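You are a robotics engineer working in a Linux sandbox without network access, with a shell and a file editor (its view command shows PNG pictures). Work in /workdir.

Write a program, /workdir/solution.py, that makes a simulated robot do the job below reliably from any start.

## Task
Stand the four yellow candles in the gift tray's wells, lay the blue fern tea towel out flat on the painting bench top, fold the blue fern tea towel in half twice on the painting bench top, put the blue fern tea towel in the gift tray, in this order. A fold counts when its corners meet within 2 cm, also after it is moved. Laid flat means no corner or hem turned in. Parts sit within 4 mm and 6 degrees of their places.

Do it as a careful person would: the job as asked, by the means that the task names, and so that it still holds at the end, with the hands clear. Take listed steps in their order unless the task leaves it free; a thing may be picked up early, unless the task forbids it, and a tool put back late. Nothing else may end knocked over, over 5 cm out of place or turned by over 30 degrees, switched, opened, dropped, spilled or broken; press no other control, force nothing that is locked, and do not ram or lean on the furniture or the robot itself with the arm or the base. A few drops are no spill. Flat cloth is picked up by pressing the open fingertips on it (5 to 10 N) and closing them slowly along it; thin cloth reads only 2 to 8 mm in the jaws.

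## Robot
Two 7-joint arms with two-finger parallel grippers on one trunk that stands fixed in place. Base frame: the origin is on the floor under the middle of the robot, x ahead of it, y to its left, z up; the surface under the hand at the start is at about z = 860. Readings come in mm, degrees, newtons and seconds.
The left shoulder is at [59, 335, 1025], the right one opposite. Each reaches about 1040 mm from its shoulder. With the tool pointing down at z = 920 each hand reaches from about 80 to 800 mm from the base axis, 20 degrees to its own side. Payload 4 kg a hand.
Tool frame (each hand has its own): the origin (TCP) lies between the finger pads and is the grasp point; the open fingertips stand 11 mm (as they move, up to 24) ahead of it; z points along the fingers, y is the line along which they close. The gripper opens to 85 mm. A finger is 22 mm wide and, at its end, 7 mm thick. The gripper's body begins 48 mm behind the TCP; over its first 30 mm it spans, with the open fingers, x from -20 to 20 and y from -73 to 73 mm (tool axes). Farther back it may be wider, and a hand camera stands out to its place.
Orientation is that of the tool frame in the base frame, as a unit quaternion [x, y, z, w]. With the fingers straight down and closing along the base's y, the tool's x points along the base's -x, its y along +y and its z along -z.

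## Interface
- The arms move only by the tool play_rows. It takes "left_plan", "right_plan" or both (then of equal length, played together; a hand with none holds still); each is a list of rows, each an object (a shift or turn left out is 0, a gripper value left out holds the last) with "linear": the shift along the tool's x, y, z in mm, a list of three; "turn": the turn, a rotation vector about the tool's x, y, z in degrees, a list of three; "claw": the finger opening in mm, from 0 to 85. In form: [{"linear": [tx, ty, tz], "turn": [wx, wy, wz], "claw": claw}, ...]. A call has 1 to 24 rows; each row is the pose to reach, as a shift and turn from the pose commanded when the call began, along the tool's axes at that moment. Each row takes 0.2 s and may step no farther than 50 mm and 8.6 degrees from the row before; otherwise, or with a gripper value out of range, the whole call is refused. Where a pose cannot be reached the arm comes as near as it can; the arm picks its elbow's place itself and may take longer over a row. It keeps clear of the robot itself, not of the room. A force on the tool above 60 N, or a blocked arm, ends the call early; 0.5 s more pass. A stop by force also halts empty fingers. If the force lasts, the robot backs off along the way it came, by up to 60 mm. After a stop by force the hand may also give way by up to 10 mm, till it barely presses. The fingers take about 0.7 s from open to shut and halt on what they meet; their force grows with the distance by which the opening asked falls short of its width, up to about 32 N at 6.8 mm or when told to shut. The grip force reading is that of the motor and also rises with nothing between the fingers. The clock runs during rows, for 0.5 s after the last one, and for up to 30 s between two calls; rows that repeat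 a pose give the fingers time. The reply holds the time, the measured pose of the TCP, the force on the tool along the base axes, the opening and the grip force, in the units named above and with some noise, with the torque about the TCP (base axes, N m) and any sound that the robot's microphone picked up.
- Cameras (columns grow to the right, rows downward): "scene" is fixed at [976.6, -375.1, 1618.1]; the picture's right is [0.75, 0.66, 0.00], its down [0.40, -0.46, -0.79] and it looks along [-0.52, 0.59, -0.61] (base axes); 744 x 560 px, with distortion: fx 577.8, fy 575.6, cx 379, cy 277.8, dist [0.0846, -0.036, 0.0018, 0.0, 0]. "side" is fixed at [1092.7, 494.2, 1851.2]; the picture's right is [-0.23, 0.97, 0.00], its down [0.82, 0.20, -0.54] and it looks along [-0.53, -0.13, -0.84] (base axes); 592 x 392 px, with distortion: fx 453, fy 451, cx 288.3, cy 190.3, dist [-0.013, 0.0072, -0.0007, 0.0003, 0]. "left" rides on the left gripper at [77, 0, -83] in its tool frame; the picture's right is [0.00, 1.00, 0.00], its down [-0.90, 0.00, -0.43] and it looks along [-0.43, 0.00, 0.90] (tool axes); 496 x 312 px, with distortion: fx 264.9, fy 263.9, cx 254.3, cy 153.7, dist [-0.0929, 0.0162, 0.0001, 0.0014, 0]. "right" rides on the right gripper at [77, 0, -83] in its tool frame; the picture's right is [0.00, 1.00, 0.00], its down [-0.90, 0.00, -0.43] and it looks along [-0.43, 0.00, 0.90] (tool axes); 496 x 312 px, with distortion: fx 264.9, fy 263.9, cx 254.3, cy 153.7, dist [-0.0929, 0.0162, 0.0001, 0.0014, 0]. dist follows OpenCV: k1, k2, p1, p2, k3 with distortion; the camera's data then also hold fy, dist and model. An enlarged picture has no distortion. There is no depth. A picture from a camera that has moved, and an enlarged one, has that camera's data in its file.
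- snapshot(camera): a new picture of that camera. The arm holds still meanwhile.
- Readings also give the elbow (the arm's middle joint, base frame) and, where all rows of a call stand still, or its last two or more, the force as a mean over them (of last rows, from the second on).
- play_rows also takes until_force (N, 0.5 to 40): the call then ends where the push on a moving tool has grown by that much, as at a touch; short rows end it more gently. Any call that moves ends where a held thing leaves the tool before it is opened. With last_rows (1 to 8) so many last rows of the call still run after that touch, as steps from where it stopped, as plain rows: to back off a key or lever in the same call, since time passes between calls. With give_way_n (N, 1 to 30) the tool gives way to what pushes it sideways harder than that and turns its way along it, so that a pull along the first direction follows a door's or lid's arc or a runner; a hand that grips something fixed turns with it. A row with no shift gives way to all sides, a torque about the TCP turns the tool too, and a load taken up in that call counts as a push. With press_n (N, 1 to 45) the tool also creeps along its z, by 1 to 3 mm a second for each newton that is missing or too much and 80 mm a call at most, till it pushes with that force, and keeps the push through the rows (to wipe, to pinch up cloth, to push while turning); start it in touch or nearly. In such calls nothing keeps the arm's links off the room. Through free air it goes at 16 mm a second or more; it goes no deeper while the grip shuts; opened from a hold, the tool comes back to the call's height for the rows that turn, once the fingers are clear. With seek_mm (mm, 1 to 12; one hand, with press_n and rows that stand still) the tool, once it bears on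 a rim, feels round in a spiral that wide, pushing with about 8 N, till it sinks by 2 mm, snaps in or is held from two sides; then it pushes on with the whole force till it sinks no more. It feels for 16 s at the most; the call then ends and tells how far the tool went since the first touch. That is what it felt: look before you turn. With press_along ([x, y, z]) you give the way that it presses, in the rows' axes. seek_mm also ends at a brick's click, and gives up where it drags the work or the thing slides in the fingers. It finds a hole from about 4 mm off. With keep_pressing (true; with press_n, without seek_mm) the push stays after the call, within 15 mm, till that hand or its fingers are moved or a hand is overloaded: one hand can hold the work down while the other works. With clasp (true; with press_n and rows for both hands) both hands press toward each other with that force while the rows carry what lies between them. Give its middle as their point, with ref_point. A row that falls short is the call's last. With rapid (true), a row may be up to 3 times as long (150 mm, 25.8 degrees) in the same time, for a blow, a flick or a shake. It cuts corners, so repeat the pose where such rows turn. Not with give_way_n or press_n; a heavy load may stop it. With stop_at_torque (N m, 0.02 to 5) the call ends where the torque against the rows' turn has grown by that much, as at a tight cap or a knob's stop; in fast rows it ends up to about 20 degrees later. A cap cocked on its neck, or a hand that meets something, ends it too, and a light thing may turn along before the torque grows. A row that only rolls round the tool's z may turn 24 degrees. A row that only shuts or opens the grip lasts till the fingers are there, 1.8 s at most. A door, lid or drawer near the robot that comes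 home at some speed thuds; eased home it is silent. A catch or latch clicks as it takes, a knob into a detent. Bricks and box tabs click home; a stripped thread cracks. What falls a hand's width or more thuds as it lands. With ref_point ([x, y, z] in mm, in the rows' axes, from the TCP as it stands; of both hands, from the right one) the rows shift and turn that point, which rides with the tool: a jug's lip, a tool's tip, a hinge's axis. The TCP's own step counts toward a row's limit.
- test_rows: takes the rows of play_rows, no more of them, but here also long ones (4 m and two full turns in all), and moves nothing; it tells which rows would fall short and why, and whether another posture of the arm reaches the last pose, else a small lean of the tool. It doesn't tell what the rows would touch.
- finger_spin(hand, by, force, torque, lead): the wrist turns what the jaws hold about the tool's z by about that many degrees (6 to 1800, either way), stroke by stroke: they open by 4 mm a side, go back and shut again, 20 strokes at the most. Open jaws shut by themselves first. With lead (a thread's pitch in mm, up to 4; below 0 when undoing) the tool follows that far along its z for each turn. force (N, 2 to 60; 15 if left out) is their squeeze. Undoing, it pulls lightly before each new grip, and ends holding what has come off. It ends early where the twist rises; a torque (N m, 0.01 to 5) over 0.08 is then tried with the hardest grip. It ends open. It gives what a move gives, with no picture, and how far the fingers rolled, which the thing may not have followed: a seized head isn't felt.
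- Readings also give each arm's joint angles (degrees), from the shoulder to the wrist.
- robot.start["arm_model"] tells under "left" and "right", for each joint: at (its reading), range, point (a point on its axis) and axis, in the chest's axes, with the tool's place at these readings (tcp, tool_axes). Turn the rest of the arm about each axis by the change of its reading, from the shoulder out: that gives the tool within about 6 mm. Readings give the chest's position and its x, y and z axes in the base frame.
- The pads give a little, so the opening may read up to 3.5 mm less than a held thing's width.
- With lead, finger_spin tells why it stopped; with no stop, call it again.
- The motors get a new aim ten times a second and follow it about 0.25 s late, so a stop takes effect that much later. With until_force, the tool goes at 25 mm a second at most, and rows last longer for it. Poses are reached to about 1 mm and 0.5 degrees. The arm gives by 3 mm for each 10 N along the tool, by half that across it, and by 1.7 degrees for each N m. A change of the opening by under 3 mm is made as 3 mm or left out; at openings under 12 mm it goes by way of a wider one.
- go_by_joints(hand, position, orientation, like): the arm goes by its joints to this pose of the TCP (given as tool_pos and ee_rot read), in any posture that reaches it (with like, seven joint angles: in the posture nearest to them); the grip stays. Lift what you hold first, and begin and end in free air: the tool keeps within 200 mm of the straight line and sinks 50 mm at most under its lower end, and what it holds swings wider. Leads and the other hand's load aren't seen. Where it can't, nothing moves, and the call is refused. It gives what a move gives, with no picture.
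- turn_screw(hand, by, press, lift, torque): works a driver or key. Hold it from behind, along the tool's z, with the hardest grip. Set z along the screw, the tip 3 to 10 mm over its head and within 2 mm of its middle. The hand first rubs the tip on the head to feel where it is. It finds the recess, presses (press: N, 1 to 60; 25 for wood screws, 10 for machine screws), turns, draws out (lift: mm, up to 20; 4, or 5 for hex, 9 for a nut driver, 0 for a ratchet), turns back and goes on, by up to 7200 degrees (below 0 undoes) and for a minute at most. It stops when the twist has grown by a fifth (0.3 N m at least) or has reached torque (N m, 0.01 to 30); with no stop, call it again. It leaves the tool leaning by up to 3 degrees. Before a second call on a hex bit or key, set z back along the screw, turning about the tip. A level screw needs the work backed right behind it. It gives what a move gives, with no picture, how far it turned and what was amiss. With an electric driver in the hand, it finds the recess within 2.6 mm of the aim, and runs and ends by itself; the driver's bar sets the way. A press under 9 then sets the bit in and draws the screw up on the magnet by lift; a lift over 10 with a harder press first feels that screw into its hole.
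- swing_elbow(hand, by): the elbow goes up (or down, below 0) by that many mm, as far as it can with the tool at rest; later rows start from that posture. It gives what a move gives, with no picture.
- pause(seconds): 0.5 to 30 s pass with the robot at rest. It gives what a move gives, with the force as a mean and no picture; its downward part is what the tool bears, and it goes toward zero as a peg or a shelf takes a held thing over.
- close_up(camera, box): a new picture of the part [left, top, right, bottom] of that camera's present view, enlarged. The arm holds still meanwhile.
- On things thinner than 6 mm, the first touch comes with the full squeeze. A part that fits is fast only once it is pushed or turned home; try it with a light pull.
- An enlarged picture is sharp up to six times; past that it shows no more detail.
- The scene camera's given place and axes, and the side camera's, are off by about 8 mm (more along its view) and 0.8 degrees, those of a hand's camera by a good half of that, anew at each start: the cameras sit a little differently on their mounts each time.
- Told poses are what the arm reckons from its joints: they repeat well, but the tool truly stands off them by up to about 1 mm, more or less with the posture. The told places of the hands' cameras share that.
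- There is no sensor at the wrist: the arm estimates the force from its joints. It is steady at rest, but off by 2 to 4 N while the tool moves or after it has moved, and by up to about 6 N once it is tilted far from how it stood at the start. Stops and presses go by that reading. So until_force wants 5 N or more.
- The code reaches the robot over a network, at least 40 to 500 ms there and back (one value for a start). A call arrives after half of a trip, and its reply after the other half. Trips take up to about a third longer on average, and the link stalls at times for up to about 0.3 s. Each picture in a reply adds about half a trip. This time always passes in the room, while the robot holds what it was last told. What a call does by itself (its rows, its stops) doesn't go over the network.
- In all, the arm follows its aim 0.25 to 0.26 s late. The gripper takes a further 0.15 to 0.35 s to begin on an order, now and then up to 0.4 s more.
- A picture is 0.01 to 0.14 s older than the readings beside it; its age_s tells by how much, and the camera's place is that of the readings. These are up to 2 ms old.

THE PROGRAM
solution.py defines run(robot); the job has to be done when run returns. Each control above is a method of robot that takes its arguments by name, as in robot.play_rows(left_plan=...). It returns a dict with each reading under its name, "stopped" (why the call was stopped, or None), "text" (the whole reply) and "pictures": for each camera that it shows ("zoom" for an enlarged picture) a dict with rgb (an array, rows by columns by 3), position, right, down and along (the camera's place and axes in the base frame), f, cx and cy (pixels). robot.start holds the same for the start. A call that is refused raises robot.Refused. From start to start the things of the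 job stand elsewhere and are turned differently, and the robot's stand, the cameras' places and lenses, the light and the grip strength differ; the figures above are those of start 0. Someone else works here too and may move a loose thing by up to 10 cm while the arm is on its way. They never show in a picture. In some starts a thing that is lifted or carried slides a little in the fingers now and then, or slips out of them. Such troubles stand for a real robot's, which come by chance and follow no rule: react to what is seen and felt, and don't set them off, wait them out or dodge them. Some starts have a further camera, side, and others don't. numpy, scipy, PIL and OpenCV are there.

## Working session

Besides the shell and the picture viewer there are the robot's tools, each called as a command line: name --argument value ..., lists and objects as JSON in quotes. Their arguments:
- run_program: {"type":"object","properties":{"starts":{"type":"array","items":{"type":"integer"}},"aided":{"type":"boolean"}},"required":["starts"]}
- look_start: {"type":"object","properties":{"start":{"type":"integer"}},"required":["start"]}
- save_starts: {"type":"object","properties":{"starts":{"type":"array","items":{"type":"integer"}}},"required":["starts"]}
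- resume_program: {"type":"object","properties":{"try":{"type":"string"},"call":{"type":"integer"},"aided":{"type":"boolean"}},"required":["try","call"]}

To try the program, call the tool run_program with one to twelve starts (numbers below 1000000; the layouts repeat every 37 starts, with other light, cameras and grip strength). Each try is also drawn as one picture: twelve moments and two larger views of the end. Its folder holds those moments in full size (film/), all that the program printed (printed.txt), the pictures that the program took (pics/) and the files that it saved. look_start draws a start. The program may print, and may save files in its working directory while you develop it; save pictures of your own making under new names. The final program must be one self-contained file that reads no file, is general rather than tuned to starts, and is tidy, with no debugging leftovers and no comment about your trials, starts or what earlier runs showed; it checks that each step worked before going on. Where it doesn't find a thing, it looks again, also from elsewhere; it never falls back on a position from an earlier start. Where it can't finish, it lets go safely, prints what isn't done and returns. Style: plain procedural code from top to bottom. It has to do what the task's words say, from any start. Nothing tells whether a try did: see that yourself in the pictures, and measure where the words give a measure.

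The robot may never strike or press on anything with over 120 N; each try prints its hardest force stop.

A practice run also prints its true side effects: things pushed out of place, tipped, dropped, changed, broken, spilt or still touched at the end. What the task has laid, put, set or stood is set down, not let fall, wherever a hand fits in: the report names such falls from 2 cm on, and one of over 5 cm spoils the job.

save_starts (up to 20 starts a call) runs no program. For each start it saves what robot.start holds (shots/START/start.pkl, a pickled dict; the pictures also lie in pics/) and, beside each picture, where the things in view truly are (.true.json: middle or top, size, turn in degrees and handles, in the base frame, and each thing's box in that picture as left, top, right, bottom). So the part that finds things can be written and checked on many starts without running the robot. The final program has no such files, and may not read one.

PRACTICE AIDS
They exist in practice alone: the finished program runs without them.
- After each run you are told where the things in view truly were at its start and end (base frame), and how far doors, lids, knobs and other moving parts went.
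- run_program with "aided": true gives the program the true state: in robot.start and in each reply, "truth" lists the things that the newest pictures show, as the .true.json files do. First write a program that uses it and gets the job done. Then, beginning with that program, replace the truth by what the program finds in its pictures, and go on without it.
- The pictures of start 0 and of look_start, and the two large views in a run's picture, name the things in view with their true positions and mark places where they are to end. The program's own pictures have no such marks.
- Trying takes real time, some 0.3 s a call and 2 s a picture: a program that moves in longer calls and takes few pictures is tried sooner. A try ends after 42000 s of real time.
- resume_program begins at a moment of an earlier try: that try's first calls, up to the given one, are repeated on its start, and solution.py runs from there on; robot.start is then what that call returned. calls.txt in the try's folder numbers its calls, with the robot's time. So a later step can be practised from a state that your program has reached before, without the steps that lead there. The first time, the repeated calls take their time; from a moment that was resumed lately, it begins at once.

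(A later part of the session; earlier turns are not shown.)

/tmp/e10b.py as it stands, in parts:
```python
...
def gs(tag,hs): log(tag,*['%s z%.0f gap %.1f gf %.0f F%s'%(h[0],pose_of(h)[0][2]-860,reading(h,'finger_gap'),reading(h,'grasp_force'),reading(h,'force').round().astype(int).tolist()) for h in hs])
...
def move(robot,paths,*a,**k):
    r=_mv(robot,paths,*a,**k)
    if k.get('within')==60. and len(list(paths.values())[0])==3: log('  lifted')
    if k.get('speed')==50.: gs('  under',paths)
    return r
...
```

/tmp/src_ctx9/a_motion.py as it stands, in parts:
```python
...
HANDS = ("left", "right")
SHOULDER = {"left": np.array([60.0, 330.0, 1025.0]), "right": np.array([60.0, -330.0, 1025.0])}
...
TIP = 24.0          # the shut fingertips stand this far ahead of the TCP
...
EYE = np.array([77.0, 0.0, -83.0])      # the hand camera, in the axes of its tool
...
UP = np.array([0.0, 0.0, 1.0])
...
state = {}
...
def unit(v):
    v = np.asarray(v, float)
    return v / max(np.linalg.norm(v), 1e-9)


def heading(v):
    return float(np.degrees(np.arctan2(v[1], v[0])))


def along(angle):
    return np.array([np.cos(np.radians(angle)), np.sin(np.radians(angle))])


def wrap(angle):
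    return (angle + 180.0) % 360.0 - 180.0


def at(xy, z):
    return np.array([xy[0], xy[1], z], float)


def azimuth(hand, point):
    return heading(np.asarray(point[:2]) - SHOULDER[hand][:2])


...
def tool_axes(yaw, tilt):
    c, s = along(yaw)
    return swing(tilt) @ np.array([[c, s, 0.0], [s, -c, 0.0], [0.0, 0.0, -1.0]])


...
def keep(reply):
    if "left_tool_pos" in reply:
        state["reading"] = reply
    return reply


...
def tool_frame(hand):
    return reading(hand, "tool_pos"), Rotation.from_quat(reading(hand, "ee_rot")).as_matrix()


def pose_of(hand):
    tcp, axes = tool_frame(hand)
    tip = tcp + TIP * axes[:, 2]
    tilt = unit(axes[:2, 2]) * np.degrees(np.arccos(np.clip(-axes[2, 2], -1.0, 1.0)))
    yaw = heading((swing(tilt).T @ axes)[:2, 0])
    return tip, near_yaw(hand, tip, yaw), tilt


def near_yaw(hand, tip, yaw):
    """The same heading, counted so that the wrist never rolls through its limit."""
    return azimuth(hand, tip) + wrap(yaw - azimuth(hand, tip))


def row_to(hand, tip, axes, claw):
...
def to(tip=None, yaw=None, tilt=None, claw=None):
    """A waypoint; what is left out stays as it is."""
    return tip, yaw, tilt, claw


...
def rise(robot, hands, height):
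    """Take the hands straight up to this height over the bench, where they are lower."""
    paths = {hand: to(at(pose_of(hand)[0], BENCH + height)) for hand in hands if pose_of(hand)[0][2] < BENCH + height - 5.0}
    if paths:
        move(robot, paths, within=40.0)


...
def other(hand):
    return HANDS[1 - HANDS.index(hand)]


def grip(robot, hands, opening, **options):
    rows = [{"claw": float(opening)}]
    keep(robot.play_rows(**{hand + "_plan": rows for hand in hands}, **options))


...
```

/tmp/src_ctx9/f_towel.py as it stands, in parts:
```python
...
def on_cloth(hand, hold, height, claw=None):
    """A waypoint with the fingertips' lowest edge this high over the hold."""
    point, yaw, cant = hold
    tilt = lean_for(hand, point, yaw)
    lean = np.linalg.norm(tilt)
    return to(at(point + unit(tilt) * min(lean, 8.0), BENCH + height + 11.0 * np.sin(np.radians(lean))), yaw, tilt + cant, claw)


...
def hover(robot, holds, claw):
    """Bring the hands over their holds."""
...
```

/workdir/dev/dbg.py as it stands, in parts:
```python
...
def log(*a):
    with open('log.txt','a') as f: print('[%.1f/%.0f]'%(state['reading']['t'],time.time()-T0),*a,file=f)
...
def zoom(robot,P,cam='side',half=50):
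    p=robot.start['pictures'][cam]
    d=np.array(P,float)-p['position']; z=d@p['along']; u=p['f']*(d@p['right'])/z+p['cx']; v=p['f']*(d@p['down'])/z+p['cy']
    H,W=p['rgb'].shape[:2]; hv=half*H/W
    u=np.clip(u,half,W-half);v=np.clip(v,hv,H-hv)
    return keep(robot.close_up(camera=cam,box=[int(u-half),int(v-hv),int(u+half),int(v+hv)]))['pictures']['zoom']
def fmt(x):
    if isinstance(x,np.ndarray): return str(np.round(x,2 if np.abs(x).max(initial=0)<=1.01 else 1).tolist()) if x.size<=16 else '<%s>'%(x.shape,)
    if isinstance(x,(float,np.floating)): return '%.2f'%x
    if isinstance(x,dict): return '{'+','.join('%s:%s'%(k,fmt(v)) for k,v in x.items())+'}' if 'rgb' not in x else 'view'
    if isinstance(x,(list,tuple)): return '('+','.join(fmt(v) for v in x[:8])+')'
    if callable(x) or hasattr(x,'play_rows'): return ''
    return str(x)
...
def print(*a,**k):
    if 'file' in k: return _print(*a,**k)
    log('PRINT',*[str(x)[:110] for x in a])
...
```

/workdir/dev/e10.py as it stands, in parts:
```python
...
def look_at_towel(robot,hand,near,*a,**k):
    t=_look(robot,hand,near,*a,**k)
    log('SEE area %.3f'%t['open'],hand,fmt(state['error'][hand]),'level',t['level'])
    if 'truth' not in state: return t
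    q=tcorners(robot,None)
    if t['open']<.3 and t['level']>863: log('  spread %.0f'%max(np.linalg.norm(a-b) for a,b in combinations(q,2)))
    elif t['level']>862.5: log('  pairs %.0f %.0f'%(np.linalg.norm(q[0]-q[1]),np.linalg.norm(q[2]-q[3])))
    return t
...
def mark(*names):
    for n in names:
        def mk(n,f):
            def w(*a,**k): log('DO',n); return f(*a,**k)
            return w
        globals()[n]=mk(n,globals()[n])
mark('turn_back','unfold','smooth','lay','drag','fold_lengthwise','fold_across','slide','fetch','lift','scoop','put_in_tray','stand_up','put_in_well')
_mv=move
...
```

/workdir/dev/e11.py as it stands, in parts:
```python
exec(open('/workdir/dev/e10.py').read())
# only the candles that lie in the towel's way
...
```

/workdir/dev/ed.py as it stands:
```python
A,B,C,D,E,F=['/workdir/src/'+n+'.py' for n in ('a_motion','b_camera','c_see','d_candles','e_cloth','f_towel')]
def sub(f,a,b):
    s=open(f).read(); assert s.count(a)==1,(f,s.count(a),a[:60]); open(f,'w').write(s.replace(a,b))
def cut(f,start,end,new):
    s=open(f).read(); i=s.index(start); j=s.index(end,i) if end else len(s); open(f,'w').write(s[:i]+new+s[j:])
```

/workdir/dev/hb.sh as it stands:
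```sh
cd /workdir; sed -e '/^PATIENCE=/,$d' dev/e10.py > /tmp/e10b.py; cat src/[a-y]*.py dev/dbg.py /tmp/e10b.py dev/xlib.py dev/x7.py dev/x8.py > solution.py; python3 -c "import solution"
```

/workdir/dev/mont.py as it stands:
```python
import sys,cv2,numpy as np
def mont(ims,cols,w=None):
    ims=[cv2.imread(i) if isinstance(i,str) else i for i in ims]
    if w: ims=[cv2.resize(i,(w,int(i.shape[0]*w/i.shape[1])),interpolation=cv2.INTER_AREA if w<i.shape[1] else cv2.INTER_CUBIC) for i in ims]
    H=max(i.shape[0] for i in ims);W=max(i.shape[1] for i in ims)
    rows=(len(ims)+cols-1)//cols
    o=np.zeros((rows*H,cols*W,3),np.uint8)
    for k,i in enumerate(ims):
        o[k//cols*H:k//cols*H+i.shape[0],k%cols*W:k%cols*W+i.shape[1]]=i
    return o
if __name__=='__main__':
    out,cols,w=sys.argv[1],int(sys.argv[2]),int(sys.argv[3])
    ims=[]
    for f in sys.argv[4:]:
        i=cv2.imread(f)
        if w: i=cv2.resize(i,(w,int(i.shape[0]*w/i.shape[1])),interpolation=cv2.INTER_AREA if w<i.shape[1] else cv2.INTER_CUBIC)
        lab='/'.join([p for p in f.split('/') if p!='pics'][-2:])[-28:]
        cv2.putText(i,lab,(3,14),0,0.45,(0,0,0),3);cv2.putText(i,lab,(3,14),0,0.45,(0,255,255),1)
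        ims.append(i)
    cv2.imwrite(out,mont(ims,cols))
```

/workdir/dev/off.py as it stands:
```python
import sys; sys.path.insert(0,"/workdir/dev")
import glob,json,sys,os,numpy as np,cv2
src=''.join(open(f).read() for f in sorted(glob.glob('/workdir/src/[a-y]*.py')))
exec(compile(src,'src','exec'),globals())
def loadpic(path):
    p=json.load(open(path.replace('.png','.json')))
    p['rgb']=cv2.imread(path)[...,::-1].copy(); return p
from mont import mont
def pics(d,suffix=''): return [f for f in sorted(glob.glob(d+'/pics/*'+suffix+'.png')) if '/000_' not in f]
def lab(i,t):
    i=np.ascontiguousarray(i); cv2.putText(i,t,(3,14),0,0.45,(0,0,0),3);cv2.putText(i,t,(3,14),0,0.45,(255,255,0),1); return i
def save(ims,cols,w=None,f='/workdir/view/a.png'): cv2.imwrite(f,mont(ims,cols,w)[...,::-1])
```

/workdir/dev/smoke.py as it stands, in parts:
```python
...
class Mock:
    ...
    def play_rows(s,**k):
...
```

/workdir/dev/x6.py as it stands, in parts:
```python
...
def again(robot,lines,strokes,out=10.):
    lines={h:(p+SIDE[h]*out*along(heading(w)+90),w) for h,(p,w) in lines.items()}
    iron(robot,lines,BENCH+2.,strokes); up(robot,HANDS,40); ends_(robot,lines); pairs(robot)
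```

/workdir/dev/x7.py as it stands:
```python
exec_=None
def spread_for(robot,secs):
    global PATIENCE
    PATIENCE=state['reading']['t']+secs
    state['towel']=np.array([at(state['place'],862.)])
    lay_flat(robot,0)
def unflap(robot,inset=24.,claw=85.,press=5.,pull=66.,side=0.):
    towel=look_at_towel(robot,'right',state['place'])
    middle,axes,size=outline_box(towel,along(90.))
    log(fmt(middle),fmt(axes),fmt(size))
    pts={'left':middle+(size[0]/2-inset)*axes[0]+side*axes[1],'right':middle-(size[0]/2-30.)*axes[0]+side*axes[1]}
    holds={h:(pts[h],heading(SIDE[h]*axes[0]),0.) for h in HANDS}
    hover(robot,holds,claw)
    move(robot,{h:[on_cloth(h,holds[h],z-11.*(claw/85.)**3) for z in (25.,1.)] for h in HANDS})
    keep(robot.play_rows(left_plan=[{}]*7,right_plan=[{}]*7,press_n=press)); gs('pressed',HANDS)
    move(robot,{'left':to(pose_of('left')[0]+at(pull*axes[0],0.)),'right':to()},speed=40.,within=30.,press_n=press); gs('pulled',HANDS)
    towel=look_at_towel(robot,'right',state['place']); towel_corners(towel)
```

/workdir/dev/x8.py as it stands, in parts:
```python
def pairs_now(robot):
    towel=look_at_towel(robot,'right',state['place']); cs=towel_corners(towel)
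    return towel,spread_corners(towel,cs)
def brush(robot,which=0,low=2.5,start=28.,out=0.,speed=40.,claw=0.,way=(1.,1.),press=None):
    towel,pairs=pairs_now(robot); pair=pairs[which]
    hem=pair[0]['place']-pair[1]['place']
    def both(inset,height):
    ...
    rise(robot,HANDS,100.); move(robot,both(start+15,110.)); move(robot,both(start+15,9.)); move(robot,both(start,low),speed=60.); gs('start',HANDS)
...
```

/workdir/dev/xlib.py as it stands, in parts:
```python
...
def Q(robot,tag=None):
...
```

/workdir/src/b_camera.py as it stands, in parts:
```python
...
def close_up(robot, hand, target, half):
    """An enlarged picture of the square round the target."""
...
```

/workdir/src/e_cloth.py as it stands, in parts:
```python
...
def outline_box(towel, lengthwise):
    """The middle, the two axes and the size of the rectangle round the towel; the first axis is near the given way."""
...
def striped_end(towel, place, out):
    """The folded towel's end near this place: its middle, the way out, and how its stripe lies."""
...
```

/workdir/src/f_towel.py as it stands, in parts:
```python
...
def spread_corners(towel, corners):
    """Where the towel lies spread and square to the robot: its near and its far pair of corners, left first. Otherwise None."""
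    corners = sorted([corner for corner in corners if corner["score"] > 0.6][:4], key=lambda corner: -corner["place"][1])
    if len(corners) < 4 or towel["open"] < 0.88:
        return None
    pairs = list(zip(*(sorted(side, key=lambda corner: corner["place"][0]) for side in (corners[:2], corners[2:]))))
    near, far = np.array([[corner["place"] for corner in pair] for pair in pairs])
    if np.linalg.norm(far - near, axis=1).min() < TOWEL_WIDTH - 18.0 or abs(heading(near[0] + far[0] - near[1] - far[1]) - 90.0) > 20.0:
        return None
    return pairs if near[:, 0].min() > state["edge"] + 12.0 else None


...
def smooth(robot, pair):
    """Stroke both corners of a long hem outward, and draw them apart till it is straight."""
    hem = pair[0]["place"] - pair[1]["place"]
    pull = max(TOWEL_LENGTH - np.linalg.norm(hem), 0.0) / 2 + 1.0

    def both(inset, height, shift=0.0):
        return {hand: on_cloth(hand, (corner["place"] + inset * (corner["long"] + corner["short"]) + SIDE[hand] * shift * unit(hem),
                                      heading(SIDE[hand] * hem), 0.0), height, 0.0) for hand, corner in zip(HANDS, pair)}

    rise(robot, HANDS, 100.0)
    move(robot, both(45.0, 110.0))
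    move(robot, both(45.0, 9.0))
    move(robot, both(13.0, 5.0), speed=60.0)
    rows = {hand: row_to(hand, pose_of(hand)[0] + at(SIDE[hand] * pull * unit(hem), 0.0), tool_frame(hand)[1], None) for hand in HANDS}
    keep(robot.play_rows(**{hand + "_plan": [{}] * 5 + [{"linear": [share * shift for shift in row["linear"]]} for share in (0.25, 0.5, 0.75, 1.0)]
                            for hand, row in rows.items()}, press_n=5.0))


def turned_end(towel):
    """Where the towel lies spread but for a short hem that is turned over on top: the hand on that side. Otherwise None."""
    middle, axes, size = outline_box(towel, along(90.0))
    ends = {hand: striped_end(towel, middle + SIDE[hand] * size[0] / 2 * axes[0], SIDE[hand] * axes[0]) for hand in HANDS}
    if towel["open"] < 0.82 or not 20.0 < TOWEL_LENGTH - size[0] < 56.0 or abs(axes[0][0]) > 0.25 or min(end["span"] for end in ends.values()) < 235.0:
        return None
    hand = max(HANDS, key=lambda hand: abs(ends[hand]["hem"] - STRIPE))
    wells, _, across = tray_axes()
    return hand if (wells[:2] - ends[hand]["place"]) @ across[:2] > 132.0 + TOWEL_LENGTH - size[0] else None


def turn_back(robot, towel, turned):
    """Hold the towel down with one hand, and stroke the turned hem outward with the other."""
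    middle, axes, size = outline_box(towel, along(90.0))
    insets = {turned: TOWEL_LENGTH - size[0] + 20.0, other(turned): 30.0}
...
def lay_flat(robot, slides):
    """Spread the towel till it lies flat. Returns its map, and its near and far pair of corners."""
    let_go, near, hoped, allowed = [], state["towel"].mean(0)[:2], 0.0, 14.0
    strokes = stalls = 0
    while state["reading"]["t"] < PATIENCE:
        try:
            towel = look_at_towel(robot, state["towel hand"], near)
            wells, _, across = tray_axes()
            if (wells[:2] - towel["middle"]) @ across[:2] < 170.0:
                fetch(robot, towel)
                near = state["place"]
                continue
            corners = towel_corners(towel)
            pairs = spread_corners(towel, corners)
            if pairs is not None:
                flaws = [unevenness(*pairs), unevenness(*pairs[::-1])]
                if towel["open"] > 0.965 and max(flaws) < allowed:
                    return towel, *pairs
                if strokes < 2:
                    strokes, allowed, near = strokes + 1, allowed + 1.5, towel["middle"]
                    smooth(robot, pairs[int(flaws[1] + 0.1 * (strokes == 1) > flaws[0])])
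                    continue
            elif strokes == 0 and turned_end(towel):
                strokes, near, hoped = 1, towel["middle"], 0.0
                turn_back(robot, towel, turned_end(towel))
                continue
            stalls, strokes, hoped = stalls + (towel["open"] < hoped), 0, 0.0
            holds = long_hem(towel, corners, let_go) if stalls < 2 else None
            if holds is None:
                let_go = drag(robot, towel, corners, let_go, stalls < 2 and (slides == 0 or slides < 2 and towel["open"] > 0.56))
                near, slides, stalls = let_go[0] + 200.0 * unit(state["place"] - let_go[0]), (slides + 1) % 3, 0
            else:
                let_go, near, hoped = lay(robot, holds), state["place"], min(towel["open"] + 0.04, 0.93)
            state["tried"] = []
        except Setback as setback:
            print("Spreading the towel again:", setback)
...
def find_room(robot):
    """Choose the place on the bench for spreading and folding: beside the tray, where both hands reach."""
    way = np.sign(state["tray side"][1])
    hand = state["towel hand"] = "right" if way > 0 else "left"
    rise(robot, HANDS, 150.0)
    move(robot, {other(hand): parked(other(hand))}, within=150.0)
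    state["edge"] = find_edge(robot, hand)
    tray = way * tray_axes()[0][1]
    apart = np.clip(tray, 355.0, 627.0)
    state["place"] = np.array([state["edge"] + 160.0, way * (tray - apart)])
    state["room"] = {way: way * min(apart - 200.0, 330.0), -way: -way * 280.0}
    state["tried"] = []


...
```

```bash
cd /workdir; cat >> dev/x8.py <<'E'
def peek(robot,c,yaws=(0.,),hand='right',d=150.):
    t=at(c,866.)
    for yaw in yaws:
        tilt=-22.*along(yaw); eye=t+d*at(np.sin(np.radians(47.))*along(yaw),np.cos(np.radians(47.)))
        tip=eye+tool_axes(yaw,tilt)@(TIP*UP-EYE)
        tip[2]=max(tip[2],905.)
        rise(robot,[hand],90.); move(robot,{hand:to(tip,yaw,tilt,85.)},within=60.); close_up(robot,hand,t,28.)
E
sh dev/hb.sh; cat > dev/queue.txt <<'E'
peek(robot,(490,-285),(-90.,0.,60.),d=220.); peek(robot,(733,-314),(-90.,0.),d=220.)
E
```

```text
(no output)
```

resume_program --try "050_start118" --call 213 --aided true

```text
start 118: the program ran to its end; ended at 445 s after 14 calls; force stops 0; side effects: none; picture: runs/054_start118/film.png
truly, at the start (base frame, mm): beeswax votive middle [498.0, 145.0, 898.0], turned -90.0 degrees; beeswax votive middle [573.0, 56.0, 877.0], turned 179.0 degrees; beeswax votive middle [627.0, 145.0, 898.0], turned -90.0 degrees; beeswax votive middle [709.0, 160.0, 898.0], turned -91.0 degrees; blue fern tea towel middle [577.0, -419.0, 877.0], its own corners [[520.0, -523.0, 879.0], [602.0, -488.0, 861.0], [725.0, -375.0, 861.0], [550.0, -344.0, 861.0]], 34% lying open; painting bench top top [890.0, 200.0, 860.0], turned -90.0 degrees; gift tray top [595.0, 347.0, 872.0], turned -90.0 degrees; gift parts board middle [595.0, 280.0, 864.0], turned -90.0 degrees; gift tray middle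 [595.0, 320.0, 881.0], turned -90.0 degrees
truly, at the end (base frame, mm): beeswax votive middle [509.0, 228.0, 902.0], turned -90.0 degrees; beeswax votive middle [567.0, 228.0, 902.0], turned -44.0 degrees; beeswax votive middle [624.0, 228.0, 902.0], turned -90.0 degrees; beeswax votive middle [683.0, 227.0, 902.0], turned -91.0 degrees; blue fern tea towel middle [625.0, -116.0, 862.0], its own corners [[736.0, -314.0, 870.0], [496.0, -277.0, 871.0], [514.0, 84.0, 861.0], [760.0, 52.0, 861.0]], 99% lying open; painting bench top top [890.0, 200.0, 860.0], turned -90.0 degrees; gift tray top [595.0, 347.0, 872.0], turned -90.0 degrees; glass muller middle [880.0, -300.0, 910.0], turned 90.0 degrees; wooden palette middle [830.0, -480.0, 862.0], turned -86.0 degrees; glass mulling slab middle [1070.0, -300.0, 865.0], turned -90.0 degrees; gift tray middle [595.0, 320.0, 881.0], turned -90.0 degrees; gift parts board middle [595.0, 280.0, 864.0], turned -90.0 degrees; wet green brush middle [880.0, -670.0, 865.0], turned -89.0 degrees; rinsing jar middle [1040.0, -20.0, 910.0], turned 90.0 degrees; paint brush middle [1193.0, -444.0, 973.0], turned 154.0 degrees; paint brush middle [1195.0, -472.0, 990.0], turned 94.0 degrees
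```

```bash
cd /workdir; cat > dev/zl.py <<'E'
# zl.py run n cols : last n zoom pictures
exec(open('/workdir/dev/off.py').read())
ims=[]
for d in sys.argv[3:]:
    for f in pics(d,'zoom')[-int(sys.argv[1]):]: ims.append(lab(cv2.imread(f)[...,::-1],d[5:8]+f[-13:-4]))
save(ims,int(sys.argv[2]),int(os.environ.get('W',440)))
E
python3 dev/zl.py 5 3 runs/054_start118; cat runs/054_start118/log.txt | cut -c1-200
```

```text
[427.7/3] EXP peek(robot,(490,-285),(-90.,0.,60.),d=220.); peek(robot,(733,-314),(-90.,0.),d=220.)
```

View /workdir/view/a.png

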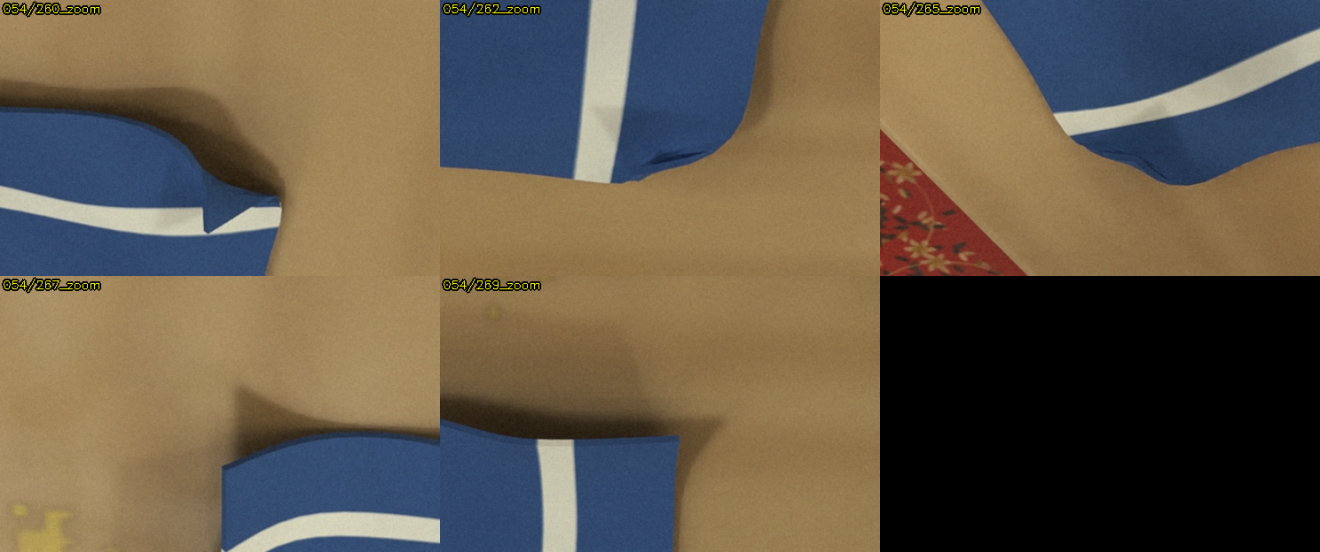

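```bash
cd /workdir; cat >> dev/x8.py <<'E'
def worst(robot,which=0):
    towel,pairs=pairs_now(robot); k=int(pairs[which][1]['score']<pairs[which][0]['score'])
    return towel,HANDS[k],pairs[which][k]
def splay(robot,dist=46.,cant=2.,press=5.,g0=12.,g1=56.,share=.5,which=0):
    towel,hand,c=worst(robot,which); inward=unit(c['long']+c['short']); point=c['place']+dist*inward
    yaw=min((near_yaw(hand,point,heading(inward)+s) for s in (90.,-90.)),key=lambda y:abs(y-azimuth(hand,point)))
    hold=(point,yaw,-cant*inward)
    hover(robot,{hand:hold},g0); move(robot,{hand:[on_cloth(hand,hold,z) for z in (25.,3.)]})
    keep(robot.play_rows(**{hand+'_plan':[{}]*5},press_n=press)); gs('pressed',[hand])
    tip,ax=pose_of(hand)[0],tool_frame(hand)[1]
    rows=[row_to(hand,tip-at(inward,0.)*(g-g0)*share,ax,g) for g in np.linspace(g0,g1,5)[1:]]
    keep(robot.play_rows(**{hand+'_plan':rows+[rows[-1]]*3},press_n=press)); gs('opened',[hand])
    pairs_now(robot)
def plough(robot,dist=36.,press=5.,claw=16.,pull=44.,which=0,speed=40.,lean=0.):
    towel,hand,c=worst(robot,which); inward=unit(c['long']+c['short']); point=c['place']+dist*inward
    yaw=min((near_yaw(hand,point,heading(inward)+s) for s in (0.,180.)),key=lambda y:abs(y-azimuth(hand,point)))
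    holds={hand:(point,yaw,-lean*inward),other(hand):(c['place']+290.*c['long']+200.*c['short'],heading(c['long']),0.)}
    hover(robot,holds,claw); move(robot,{h:[on_cloth(h,holds[h],z) for z in (25.,3.)] for h in HANDS})
    keep(robot.play_rows(left_plan=[{}]*6,right_plan=[{}]*6,press_n=press)); gs('pressed',HANDS)
    move(robot,{hand:to(pose_of(hand)[0]-at(pull*inward,0.)),other(hand):to()},speed=speed,within=30.,press_n=press); gs('pulled',HANDS)
    pairs_now(robot)
E
sh dev/hb.sh; cat > dev/queue.txt <<'E'
splay(robot)
plough(robot)
plough(robot,lean=20.,press=3.)
E
```

```text
(no output)
```

resume_program --try "050_start118" --call 213 --aided true

```text
start 118: the program ran to its end; ended at 442 s after 14 calls; force stops 0; side effects: none; picture: runs/055_start118/film.png
truly, at the start (base frame, mm): beeswax votive middle [498.0, 145.0, 898.0], turned -90.0 degrees; beeswax votive middle [573.0, 56.0, 877.0], turned 179.0 degrees; beeswax votive middle [627.0, 145.0, 898.0], turned -90.0 degrees; beeswax votive middle [709.0, 160.0, 898.0], turned -91.0 degrees; blue fern tea towel middle [577.0, -419.0, 877.0], its own corners [[520.0, -523.0, 879.0], [602.0, -488.0, 861.0], [725.0, -375.0, 861.0], [550.0, -344.0, 861.0]], 34% lying open; painting bench top top [890.0, 200.0, 860.0], turned -90.0 degrees; gift tray top [595.0, 347.0, 872.0], turned -90.0 degrees; gift parts board middle [595.0, 280.0, 864.0], turned -90.0 degrees; gift tray middle [595.0, 320.0, 881.0], turned -90.0 degrees
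truly, at the end (base frame, mm): beeswax votive middle [509.0, 228.0, 902.0], turned -90.0 degrees; beeswax votive middle [567.0, 228.0, 902.0], turned -44.0 degrees; beeswax votive middle [624.0, 228.0, 902.0], turned -90.0 degrees; beeswax votive middle [683.0, 227.0, 902.0], turned -91.0 degrees; blue fern tea towel middle [625.0, -116.0, 862.0], its own corners [[735.0, -314.0, 870.0], [488.0, -283.0, 874.0], [514.0, 84.0, 861.0], [760.0, 52.0, 861.0]], 99% lying open; painting bench top top [890.0, 200.0, 860.0], turned -90.0 degrees; gift tray top [595.0, 347.0, 872.0], turned -90.0 degrees; gift tray middle [595.0, 320.0, 881.0], turned -90.0 degrees; gift parts board middle [595.0, 280.0, 864.0], turned -90.0 degrees
```

resume_program --try "050_start118" --call 213 --aided true

```text
start 118: the program ran to its end; ended at 446 s after 17 calls; force stops 0; side effects: none; picture: runs/056_start118/film.png
truly, at the start (base frame, mm): beeswax votive middle [498.0, 145.0, 898.0], turned -90.0 degrees; beeswax votive middle [573.0, 56.0, 877.0], turned 179.0 degrees; beeswax votive middle [627.0, 145.0, 898.0], turned -90.0 degrees; beeswax votive middle [709.0, 160.0, 898.0], turned -91.0 degrees; blue fern tea towel middle [577.0, -419.0, 877.0], its own corners [[520.0, -523.0, 879.0], [602.0, -488.0, 861.0], [725.0, -375.0, 861.0], [550.0, -344.0, 861.0]], 34% lying open; painting bench top top [890.0, 200.0, 860.0], turned -90.0 degrees; gift tray top [595.0, 347.0, 872.0], turned -90.0 degrees; gift parts board middle [595.0, 280.0, 864.0], turned -90.0 degrees; gift tray middle [595.0, 320.0, 881.0], turned -90.0 degrees
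truly, at the end (base frame, mm): beeswax votive middle [509.0, 228.0, 902.0], turned -90.0 degrees; beeswax votive middle [567.0, 228.0, 902.0], turned -44.0 degrees; beeswax votive middle [624.0, 228.0, 902.0], turned -90.0 degrees; beeswax votive middle [683.0, 227.0, 902.0], turned -91.0 degrees; blue fern tea towel middle [592.0, -147.0, 862.0], its own corners [[687.0, -337.0, 870.0], [455.0, -301.0, 872.0], [493.0, 45.0, 861.0], [736.0, 15.0, 861.0]], 93% lying open; painting bench top top [890.0, 200.0, 860.0], turned -90.0 degrees; gift tray top [595.0, 347.0, 872.0], turned -90.0 degrees; gift tray middle [595.0, 320.0, 881.0], turned -90.0 degrees; gift parts board middle [595.0, 280.0, 864.0], turned -90.0 degrees
```

resume_program --try "050_start118" --call 213 --aided true

```text
start 118: the program ran to its end; ended at 447 s after 17 calls; force stops 0; side effects: none; picture: runs/057_start118/film.png
truly, at the start (base frame, mm): beeswax votive middle [498.0, 145.0, 898.0], turned -90.0 degrees; beeswax votive middle [573.0, 56.0, 877.0], turned 179.0 degrees; beeswax votive middle [627.0, 145.0, 898.0], turned -90.0 degrees; beeswax votive middle [709.0, 160.0, 898.0], turned -91.0 degrees; blue fern tea towel middle [577.0, -419.0, 877.0], its own corners [[520.0, -523.0, 879.0], [602.0, -488.0, 861.0], [725.0, -375.0, 861.0], [550.0, -344.0, 861.0]], 34% lying open; painting bench top top [890.0, 200.0, 860.0], turned -90.0 degrees; gift tray top [595.0, 347.0, 872.0], turned -90.0 degrees; gift parts board middle [595.0, 280.0, 864.0], turned -90.0 degrees; gift tray middle [595.0, 320.0, 881.0], turned -90.0 degrees
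truly, at the end (base frame, mm): beeswax votive middle [509.0, 228.0, 902.0], turned -90.0 degrees; beeswax votive middle [567.0, 228.0, 902.0], turned -44.0 degrees; beeswax votive middle [624.0, 228.0, 902.0], turned -90.0 degrees; beeswax votive middle [683.0, 227.0, 902.0], turned -91.0 degrees; blue fern tea towel middle [621.0, -118.0, 862.0], its own corners [[723.0, -312.0, 870.0], [481.0, -284.0, 875.0], [511.0, 74.0, 861.0], [757.0, 52.0, 861.0]], 96% lying open; painting bench top top [890.0, 200.0, 860.0], turned -90.0 degrees; gift tray top [595.0, 347.0, 872.0], turned -90.0 degrees; gift tray middle [595.0, 320.0, 881.0], turned -90.0 degrees; gift parts board middle [595.0, 280.0, 864.0], turned -90.0 degrees
```

```bash
cd /workdir; for r in 055 056 057; do echo == $r; sed -n '1p;5,$p' runs/${r}_start118/log.txt | cut -c1-170; done; python3 dev/zl.py 1 3 runs/05[567]_start118
```

```text
== 055
[427.7/3] EXP splay(robot)
[435.6/15] pressed r z1.5 F6 gap 12.0 gf 0
[437.6/21] opened r z-2.2 F5 gap 56.0 gf 1
[441.6/27] SEE area 1.017 right [0.0, 0.0, 0.0, 0.0, 0.0, 0.0] level 862.0
[441.6/27] corners [[735, -314, 870], [488, -283, 874], [514, 84, 861], [760, 52, 861]] open 0.99 top 876.0
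[441.6/28]   seen [([479, -292], 1.0), ([510, 83], 1.0), ([732, -321], 1.0), ([755, 54], 0.86)]
== 056
[427.7/2] EXP plough(robot)
[436.4/19] pressed l z6.7 F4 gap 16.0 gf 0 r z1.8 F5 gap 15.6 gf 0
[438.1/24] pulled l z6.6 F5 gap 16.0 gf 0 r z1.6 F5 gap 15.6 gf 0
[445.4/36] SEE area 0.952 right [0.0, 0.0, 0.0, 0.0, 0.0, 0.0] level 862.0
[445.4/36] corners [[687, -337, 870], [455, -301, 872], [493, 45, 861], [736, 15, 861]] open 0.93 top 875.0
[445.4/37]   seen [([489, 43], 1.0), ([684, -343], 1.0), ([732, 15], 0.88), ([436, -310], 0.8)]
== 057
[427.7/3] EXP plough(robot,lean=20.,press=3.)
[436.1/18] pressed l z6.8 F2 gap 16.0 gf 0 r z5.2 F4 gap 16.0 gf 0
[437.9/25] pulled l z6.7 F3 gap 16.0 gf 0 r z5.4 F1 gap 16.0 gf 0
[446.4/39] SEE area 0.983 right [0.0, 0.0, 0.0, 0.0, 0.0, 0.0] level 862.0
[446.4/39] corners [[723, -312, 870], [481, -284, 875], [511, 74, 861], [757, 52, 861]] open 0.96 top 876.0
[446.4/40]   seen [([507, 73], 1.0), ([720, -318], 1.0), ([472, -293], 0.97), ([752, 53], 0.88)]
```

View /workdir/view/a.png

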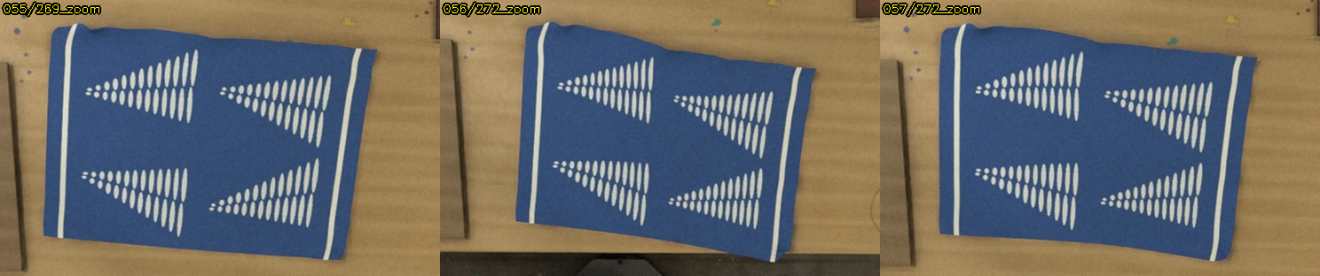

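```bash
cd /workdir; cat > dev/k19.py <<'E'
import glob,re,numpy as np,sys
def desc(cs):
    cs=sorted([c for c in cs if c[1]>.6][:4],key=lambda c:-c[0][1])
    if len(cs)<4: return None
    L=sorted(cs[:2],key=lambda c:c[0][0]);R=sorted(cs[2:],key=lambda c:c[0][0])
    d=lambda a,b:np.linalg.norm(np.subtract(a[0],b[0]))
    return 'near %3.0f %.2f %.2f far %3.0f %.2f %.2f sides %3.0f %3.0f'%(380-d(L[0],R[0]),L[0][1],R[0][1],380-d(L[1],R[1]),L[1][1],R[1][1],d(L[0],L[1]),d(R[0],R[1]))
for d in sys.argv[1:]:
    last=None;act=None;area=0
    for l in open(d+'/log.txt'):
        if 'SEE area' in l: area=float(l.split()[3])
        if '  seen ' in l and act!='fold':
            cs=eval(l.split('seen ')[1]); now=desc(cs)
            if act=='smooth': print(d[-3:],last,'| -> |',now or 'none %s'%[c[1] for c in cs],area)
            last=now;act=None
        if 'DO smooth' in l: act='smooth'
E
python3 dev/k19.py runs/050_start*
```

```text
100 near  10 1.00 0.91 far   1 1.00 1.00 sides 252 242 | -> | near   7 1.00 0.89 far   3 1.00 1.00 sides 253 243 1.011
100 near   7 1.00 0.89 far   3 1.00 1.00 sides 253 243 | -> | near   6 1.00 0.95 far   2 1.00 1.00 sides 253 245 1.011
101 near  12 1.00 1.00 far  51 0.99 1.00 sides 236 255 | -> | near  15 1.00 1.00 far  57 1.00 1.00 sides 236 256 0.898
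101 near  15 1.00 1.00 far  57 1.00 1.00 sides 236 256 | -> | none [1.0, 1.0, 1.0] 0.893
101 near   5 1.00 1.00 far  38 0.79 1.00 sides 248 252 | -> | near   8 1.00 1.00 far  11 1.00 1.00 sides 248 255 0.994
104 near   5 1.00 1.00 far  19 1.00 0.79 sides 251 252 | -> | near   8 1.00 1.00 far  12 1.00 0.78 sides 253 248 1.005
104 near   8 1.00 1.00 far  12 1.00 0.78 sides 253 248 | -> | near   6 1.00 1.00 far   7 1.00 0.73 sides 253 247 1.01
107 near  15 0.97 1.00 far   2 1.00 1.00 sides 249 254 | -> | none [1.0, 1.0, 1.0] 0.992
109 near   6 1.00 1.00 far  18 0.96 1.00 sides 252 255 | -> | near   8 1.00 1.00 far   5 1.00 1.00 sides 253 255 1.004
109 near  14 1.00 0.96 far  20 0.96 0.94 sides 251 253 | -> | near  17 1.00 0.94 far   4 1.00 0.96 sides 250 251 1.0
109 near  17 1.00 0.94 far   4 1.00 0.96 sides 250 251 | -> | near   6 1.00 0.98 far   7 1.00 0.95 sides 250 252 0.996
109 near   9 1.00 0.98 far  16 0.88 0.92 sides 249 251 | -> | near   8 1.00 1.00 far   4 1.00 0.96 sides 246 250 1.003
112 near   4 1.00 1.00 far  24 1.00 1.00 sides 252 255 | -> | near   4 1.00 1.00 far   9 1.00 1.00 sides 251 257 1.008
112 near   5 0.89 1.00 far  17 1.00 0.96 sides 238 252 | -> | near   4 0.94 1.00 far  17 1.00 0.93 sides 244 252 0.997
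112 near   4 0.94 1.00 far  17 1.00 0.93 sides 244 252 | -> | near   5 0.95 1.00 far   4 1.00 0.98 sides 245 254 1.01
114 near  19 1.00 0.63 far  11 1.00 1.00 sides 239 255 | -> | none [1.0, 1.0, 1.0, 0.58] 0.988
115 near   2 1.00 0.92 far  15 1.00 1.00 sides 239 248 | -> | near  -1 1.00 1.00 far  13 1.00 1.00 sides 241 252 0.964
115 near  -1 1.00 1.00 far  13 1.00 1.00 sides 241 252 | -> | near   0 1.00 1.00 far  12 1.00 1.00 sides 240 255 0.964
115 near   7 1.00 1.00 far   8 0.83 1.00 sides 241 254 | -> | near   7 1.00 1.00 far   5 0.89 0.98 sides 244 252 1.001
115 near   7 1.00 1.00 far   5 0.89 0.98 sides 244 252 | -> | near   5 1.00 1.00 far   4 0.91 1.00 sides 248 252 1.004
116 near   9 1.00 1.00 far   3 0.98 1.00 sides 246 256 | -> | near  10 1.00 1.00 far   1 1.00 1.00 sides 250 254 0.995
118 near  10 0.93 1.00 far  11 1.00 0.74 sides 248 241 | -> | near  12 0.91 1.00 far   7 1.00 0.71 sides 249 243 0.998
118 near  12 0.91 1.00 far   7 1.00 0.71 sides 249 243 | -> | near  12 0.93 1.00 far   5 1.00 0.68 sides 247 241 1.0
118 near   4 1.00 1.00 far  30 1.00 0.65 sides 251 258 | -> | near   6 1.00 1.00 far  18 1.00 0.64 sides 249 255 1.003
118 near   6 1.00 1.00 far  18 1.00 0.64 sides 249 255 | -> | near   8 1.00 1.00 far  19 1.00 0.66 sides 250 254 1.002
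118 near   8 1.00 0.89 far   9 0.89 1.00 sides 245 249 | -> | near   7 1.00 0.86 far   2 0.91 1.00 sides 245 247 1.01
118 near   7 1.00 0.86 far   2 0.91 1.00 sides 245 247 | -> | near   8 1.00 0.87 far   2 0.97 0.99 sides 245 248 1.006
118 near   1 1.00 1.00 far  21 1.00 0.61 sides 246 259 | -> | near   4 1.00 1.00 far  10 1.00 0.75 sides 247 249 1.011
118 near   4 1.00 1.00 far  10 1.00 0.75 sides 247 249 | -> | near   5 1.00 1.00 far   9 1.00 0.76 sides 247 249 1.014
118 near  14 1.00 0.84 far   5 1.00 1.00 sides 250 249 | -> | near   8 1.00 0.96 far   6 1.00 1.00 sides 251 251 1.003
118 near   6 1.00 1.00 far   5 1.00 0.90 sides 251 246 | -> | near   6 1.00 1.00 far   2 1.00 0.94 sides 252 242 0.998
118 near   6 1.00 1.00 far   2 1.00 0.94 sides 252 242 | -> | near   5 1.00 1.00 far   2 1.00 0.93 sides 252 242 0.998
118 near   6 1.00 0.96 far   5 1.00 1.00 sides 244 246 | -> | near   6 1.00 0.93 far   4 0.98 1.00 sides 251 242 1.002
118 near   6 1.00 0.93 far   4 0.98 1.00 sides 251 242 | -> | near   7 1.00 0.96 far   3 1.00 1.00 sides 250 248 1.002
```

```bash
cd /workdir; cat > dev/queue.txt <<'E'
splay(robot,which=1); splay(robot,which=0,dist=42.,g1=52.,press=7.)
splay(robot,which=1,dist=52.,g1=64.,cant=3.,press=7.); splay(robot,which=0,dist=52.,g1=64.,cant=3.,press=7.)
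E
```

```text
(no output)
```

resume_program --try "050_start118" --call 213 --aided true

```text
start 118: the program ran to its end; ended at 463 s after 27 calls; force stops 0; side effects: none; picture: runs/058_start118/film.png
truly, at the start (base frame, mm): beeswax votive middle [498.0, 145.0, 898.0], turned -90.0 degrees; beeswax votive middle [573.0, 56.0, 877.0], turned 179.0 degrees; beeswax votive middle [627.0, 145.0, 898.0], turned -90.0 degrees; beeswax votive middle [709.0, 160.0, 898.0], turned -91.0 degrees; blue fern tea towel middle [577.0, -419.0, 877.0], its own corners [[520.0, -523.0, 879.0], [602.0, -488.0, 861.0], [725.0, -375.0, 861.0], [550.0, -344.0, 861.0]], 34% lying open; painting bench top top [890.0, 200.0, 860.0], turned -90.0 degrees; gift tray top [595.0, 347.0, 872.0], turned -90.0 degrees; gift parts board middle [595.0, 280.0, 864.0], turned -90.0 degrees; gift tray middle [595.0, 320.0, 881.0], turned -90.0 degrees
truly, at the end (base frame, mm): beeswax votive middle [509.0, 228.0, 902.0], turned -90.0 degrees; beeswax votive middle [567.0, 228.0, 902.0], turned -44.0 degrees; beeswax votive middle [624.0, 228.0, 902.0], turned -90.0 degrees; beeswax votive middle [683.0, 227.0, 902.0], turned -91.0 degrees; blue fern tea towel middle [629.0, -112.0, 862.0], its own corners [[735.0, -313.0, 870.0], [490.0, -276.0, 874.0], [522.0, 89.0, 861.0], [772.0, 55.0, 861.0]], 99% lying open; painting bench top top [890.0, 200.0, 860.0], turned -90.0 degrees; gift tray top [595.0, 347.0, 872.0], turned -90.0 degrees; gift tray middle [595.0, 320.0, 881.0], turned -90.0 degrees; gift parts board middle [595.0, 280.0, 864.0], turned -90.0 degrees
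```

resume_program --try "050_start118" --call 213 --aided true

```text
start 118: the program ran to its end; ended at 466 s after 27 calls; force stops 0; side effects: none; picture: runs/059_start118/film.png
truly, at the start (base frame, mm): beeswax votive middle [498.0, 145.0, 898.0], turned -90.0 degrees; beeswax votive middle [573.0, 56.0, 877.0], turned 179.0 degrees; beeswax votive middle [627.0, 145.0, 898.0], turned -90.0 degrees; beeswax votive middle [709.0, 160.0, 898.0], turned -91.0 degrees; blue fern tea towel middle [577.0, -419.0, 877.0], its own corners [[520.0, -523.0, 879.0], [602.0, -488.0, 861.0], [725.0, -375.0, 861.0], [550.0, -344.0, 861.0]], 34% lying open; painting bench top top [890.0, 200.0, 860.0], turned -90.0 degrees; gift tray top [595.0, 347.0, 872.0], turned -90.0 degrees; gift parts board middle [595.0, 280.0, 864.0], turned -90.0 degrees; gift tray middle [595.0, 320.0, 881.0], turned -90.0 degrees
truly, at the end (base frame, mm): beeswax votive middle [509.0, 228.0, 902.0], turned -90.0 degrees; beeswax votive middle [567.0, 228.0, 902.0], turned -44.0 degrees; beeswax votive middle [624.0, 228.0, 902.0], turned -90.0 degrees; beeswax votive middle [683.0, 227.0, 902.0], turned -91.0 degrees; blue fern tea towel middle [625.0, -116.0, 862.0], its own corners [[734.0, -316.0, 870.0], [489.0, -281.0, 873.0], [516.0, 84.0, 861.0], [765.0, 53.0, 861.0]], 99% lying open; painting bench top top [890.0, 200.0, 860.0], turned -90.0 degrees; gift tray top [595.0, 347.0, 872.0], turned -90.0 degrees; gift tray middle [595.0, 320.0, 881.0], turned -90.0 degrees; gift parts board middle [595.0, 280.0, 864.0], turned -90.0 degrees
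```

```bash
cd /workdir; for r in 058 059; do echo == $r; sed -n '1p;5,$p' runs/${r}_start118/log.txt | grep -v SEE | cut -c1-170; done; W=640 python3 dev/zl.py 1 2 runs/05[89]_start118; grep -n "DO fold_across" -A3 runs/050_start112/log.txt | cut -c1-150 | head -20; sed -n 168,178p runs/050_start112/calls.txt
```

```text
== 058
[427.7/2] EXP splay(robot,which=1); splay(robot,which=0,dist=42.,g1=52.,press=7.)
[438.9/23] pressed l z2.8 F5 gap 12.3 gf 0
[440.9/29] opened l z-1.5 F3 gap 56.8 gf 1
[449.0/42] corners [[737, -312, 870], [498, -269, 871], [524, 89, 861], [772, 56, 861]] open 0.99 top 874.0
[449.0/43]   seen [([520, 88], 1.0), ([733, -318], 1.0), ([767, 55], 0.99), ([488, -283], 0.88)]
[451.6/47] corners [[737, -312, 870], [498, -269, 871], [524, 89, 861], [772, 56, 861]] open 0.99 top 874.0
[451.6/48]   seen [([521, 88], 1.0), ([734, -319], 1.0), ([767, 55], 0.98), ([488, -283], 0.89)]
[457.8/59] pressed r z1.6 F8 gap 11.6 gf 0
[459.8/65] opened r z-1.6 F7 gap 52.4 gf 1
[463.1/72] corners [[735, -313, 870], [490, -276, 874], [522, 89, 861], [772, 55, 861]] open 0.99 top 874.0
[463.1/73]   seen [([481, -284], 1.0), ([517, 87], 1.0), ([731, -320], 1.0), ([767, 55], 0.98)]
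== 059
[427.7/2] EXP splay(robot,which=1,dist=52.,g1=64.,cant=3.,press=7.); splay(robot,which=0,dist=52.,g1=64.,cant=3.,press=7.)
[440.8/23] pressed l z3.3 F6 gap 12.3 gf 0
[442.7/28] opened l z-2.4 F5 gap 64.7 gf 2
[451.0/41] corners [[736, -314, 870], [496, -275, 871], [518, 85, 861], [765, 53, 861]] open 0.99 top 875.0
[451.0/42]   seen [([513, 83], 1.0), ([733, -321], 1.0), ([759, 53], 0.93), ([485, -288], 0.83)]
[453.7/47] corners [[736, -314, 870], [496, -275, 871], [518, 85, 861], [765, 53, 861]] open 0.99 top 875.0
[453.7/48]   seen [([514, 83], 1.0), ([732, -320], 1.0), ([760, 53], 0.92), ([487, -290], 0.81)]
[460.0/58] pressed r z1.9 F6 gap 12.0 gf 0
[461.9/64] opened r z-4.1 F7 gap 64.7 gf 2
[465.6/71] corners [[734, -316, 870], [489, -281, 873], [516, 84, 861], [765, 53, 861]] open 0.99 top 875.0
[465.6/72]   seen [([480, -290], 1.0), ([512, 82], 1.0), ([730, -322], 1.0), ([760, 52], 0.91)]
60:[397.5/1200] DO fold_across
61-[397.5/1200] pinch {right:([459.8, -260.4],2.66)}
62-[408.5/1231]   shut r z2 gap 2.9 gf 35 F[-1, 1, 11]
63-[431.4/1350] SEE area 0.271 right [3.0, 0.3, -7.1, 0.0, 0.2, 0.7] level 865.0
168 389.2 s play_rows
169 390.9 s play_rows
170 394.1 s play_rows
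171 397.5 s play_rows
172 398.0 s snapshot
173 398.7 s close_up
174 401.9 s play_rows
175 402.3 s snapshot
176 405.1 s play_rows
177 408.5 s play_rows
178 409.7 s play_rows
```

```bash
cd /workdir; cat > /tmp/e.py <<'E'
exec(open('/workdir/dev/ed.py').read())
sub(F,"""[corner for corner in corners if corner["score"] > 0.6][:4], key""","""[corner for corner in corners if corner["score"] > 0.42][:4], key""")
sub(F,"""                            for hand, row in rows.items()}, press_n=5.0))

""","""                            for hand, row in rows.items()}, press_n=5.0))
    grip(robot, HANDS, 16.0)


def splay(robot, hand, corner):
    \"\"\"Press both fingers on a corner and open them outward: the inner one holds the cloth, and the outer one unfolds its tip.\"\"\"
    inward = unit(corner["long"] + corner["short"])
    point = corner["place"] + 44.0 * inward
    yaw = min((heading(inward) + side for side in (90.0, -90.0)), key=lambda yaw: abs(wrap(yaw - azimuth(hand, point))))
    hold = point, yaw, -2.0 * inward
    hover(robot, {hand: hold}, 12.0)
    move(robot, {hand: [on_cloth(hand, hold, height) for height in (25.0, 3.0)]})
    keep(robot.play_rows(**{hand + "_plan": [{}] * 5}, press_n=6.0))
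    rows = [row_to(hand, pose_of(hand)[0] - at(wider / 2 * inward, 0.0), tool_frame(hand)[1], 12.0 + wider) for wider in (11.0, 22.0, 33.0, 44.0)]
    keep(robot.play_rows(**{hand + "_plan": rows + rows[-1:] * 3}, press_n=6.0))

""")
sub(F,"""    strokes = stalls = 0
""","""    strokes, stalls, splayed = 0, 0, []
""")
sub(F,"""                if strokes < 2:
""","""                hand, corner = min((item for pair in pairs for item in zip(HANDS, pair)), key=lambda item: item[1]["score"])
                if corner["score"] < 0.955 and all(np.linalg.norm(corner["place"] - place) > 60.0 for place in splayed):
                    splayed, near = splayed + [corner["place"]], towel["middle"]
                    splay(robot, hand, corner)
                    continue
                if strokes < 2 and corner["score"] > 0.78:
""")
sub(F,"""            stalls, strokes, hoped = stalls + (towel["open"] < hoped), 0, 0.0
""","""            stalls, strokes, splayed, hoped = stalls + (towel["open"] < hoped), 0, [], 0.0
""")
sub(F,"apart = np.clip(tray, 355.0, 627.0)","apart = np.clip(tray, 365.0, 627.0)")
sub('/workdir/dev/e10.py',"mark('turn_back',","mark('splay','turn_back',")
E
python3 /tmp/e.py; cat > dev/x8.py <<'E'
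def strip(robot):
    towel=look_at_towel(robot,'right',state['place'],400.,863.)
    near,axes,size=outline_box(towel,along(90.))
    return towel,[striped_end(towel,near+s*size[0]/2*axes[0],s*axes[0]) for s in (1.,-1.)]
def pin2(robot,cant=3.,inset=14.,claw=50.,press=9.5,again=None,aside=0.):
    towel,ends=strip(robot); first,second=ends
    point,way=first['place']-inset*first['out']+[aside,0.],second['out']
    end=second['place']
    hand=min(HANDS,key=lambda hand:np.linalg.norm([point,end]-SHOULDER[hand][:2],axis=1).max())
    hold=(point,heading(-first['out'])-90.*np.sign(way[1]),-cant*first['out'])
    hover(robot,{hand:hold},claw)
    def go(hold,press):
        move(robot,{hand:[on_cloth(hand,hold,1.+z) for z in (25.,3.)]})
        keep(robot.play_rows(**{hand+'_plan':[{},{},{},{'claw':0.}]},press_n=press)); gs('RES shut',[hand]); log('RES tilt',fmt(pose_of(hand)[2]))
    go(hold,press)
    if again:
        grip(robot,[hand],claw)
        go((point+again[0]*first['out'],hold[1],-again[1]*first['out']),press)
    move(robot,{hand:to(at(pose_of(hand)[0][:2]+30*way,960.))},speed=120.); gs('RES up',[hand]); Q(robot,'RES'); close_up(robot,hand,at(pose_of(hand)[0],900.),120.); zoom(robot,pose_of(hand)[0]-[0,0,40],'scene',70)
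E
sh dev/hb.sh; cat > dev/queue.txt <<'E'
pin2(robot)
pin2(robot,cant=1.5)
pin2(robot,cant=4.5)
pin2(robot,again=(0.,3.))
E
```

```text
(no output)
```

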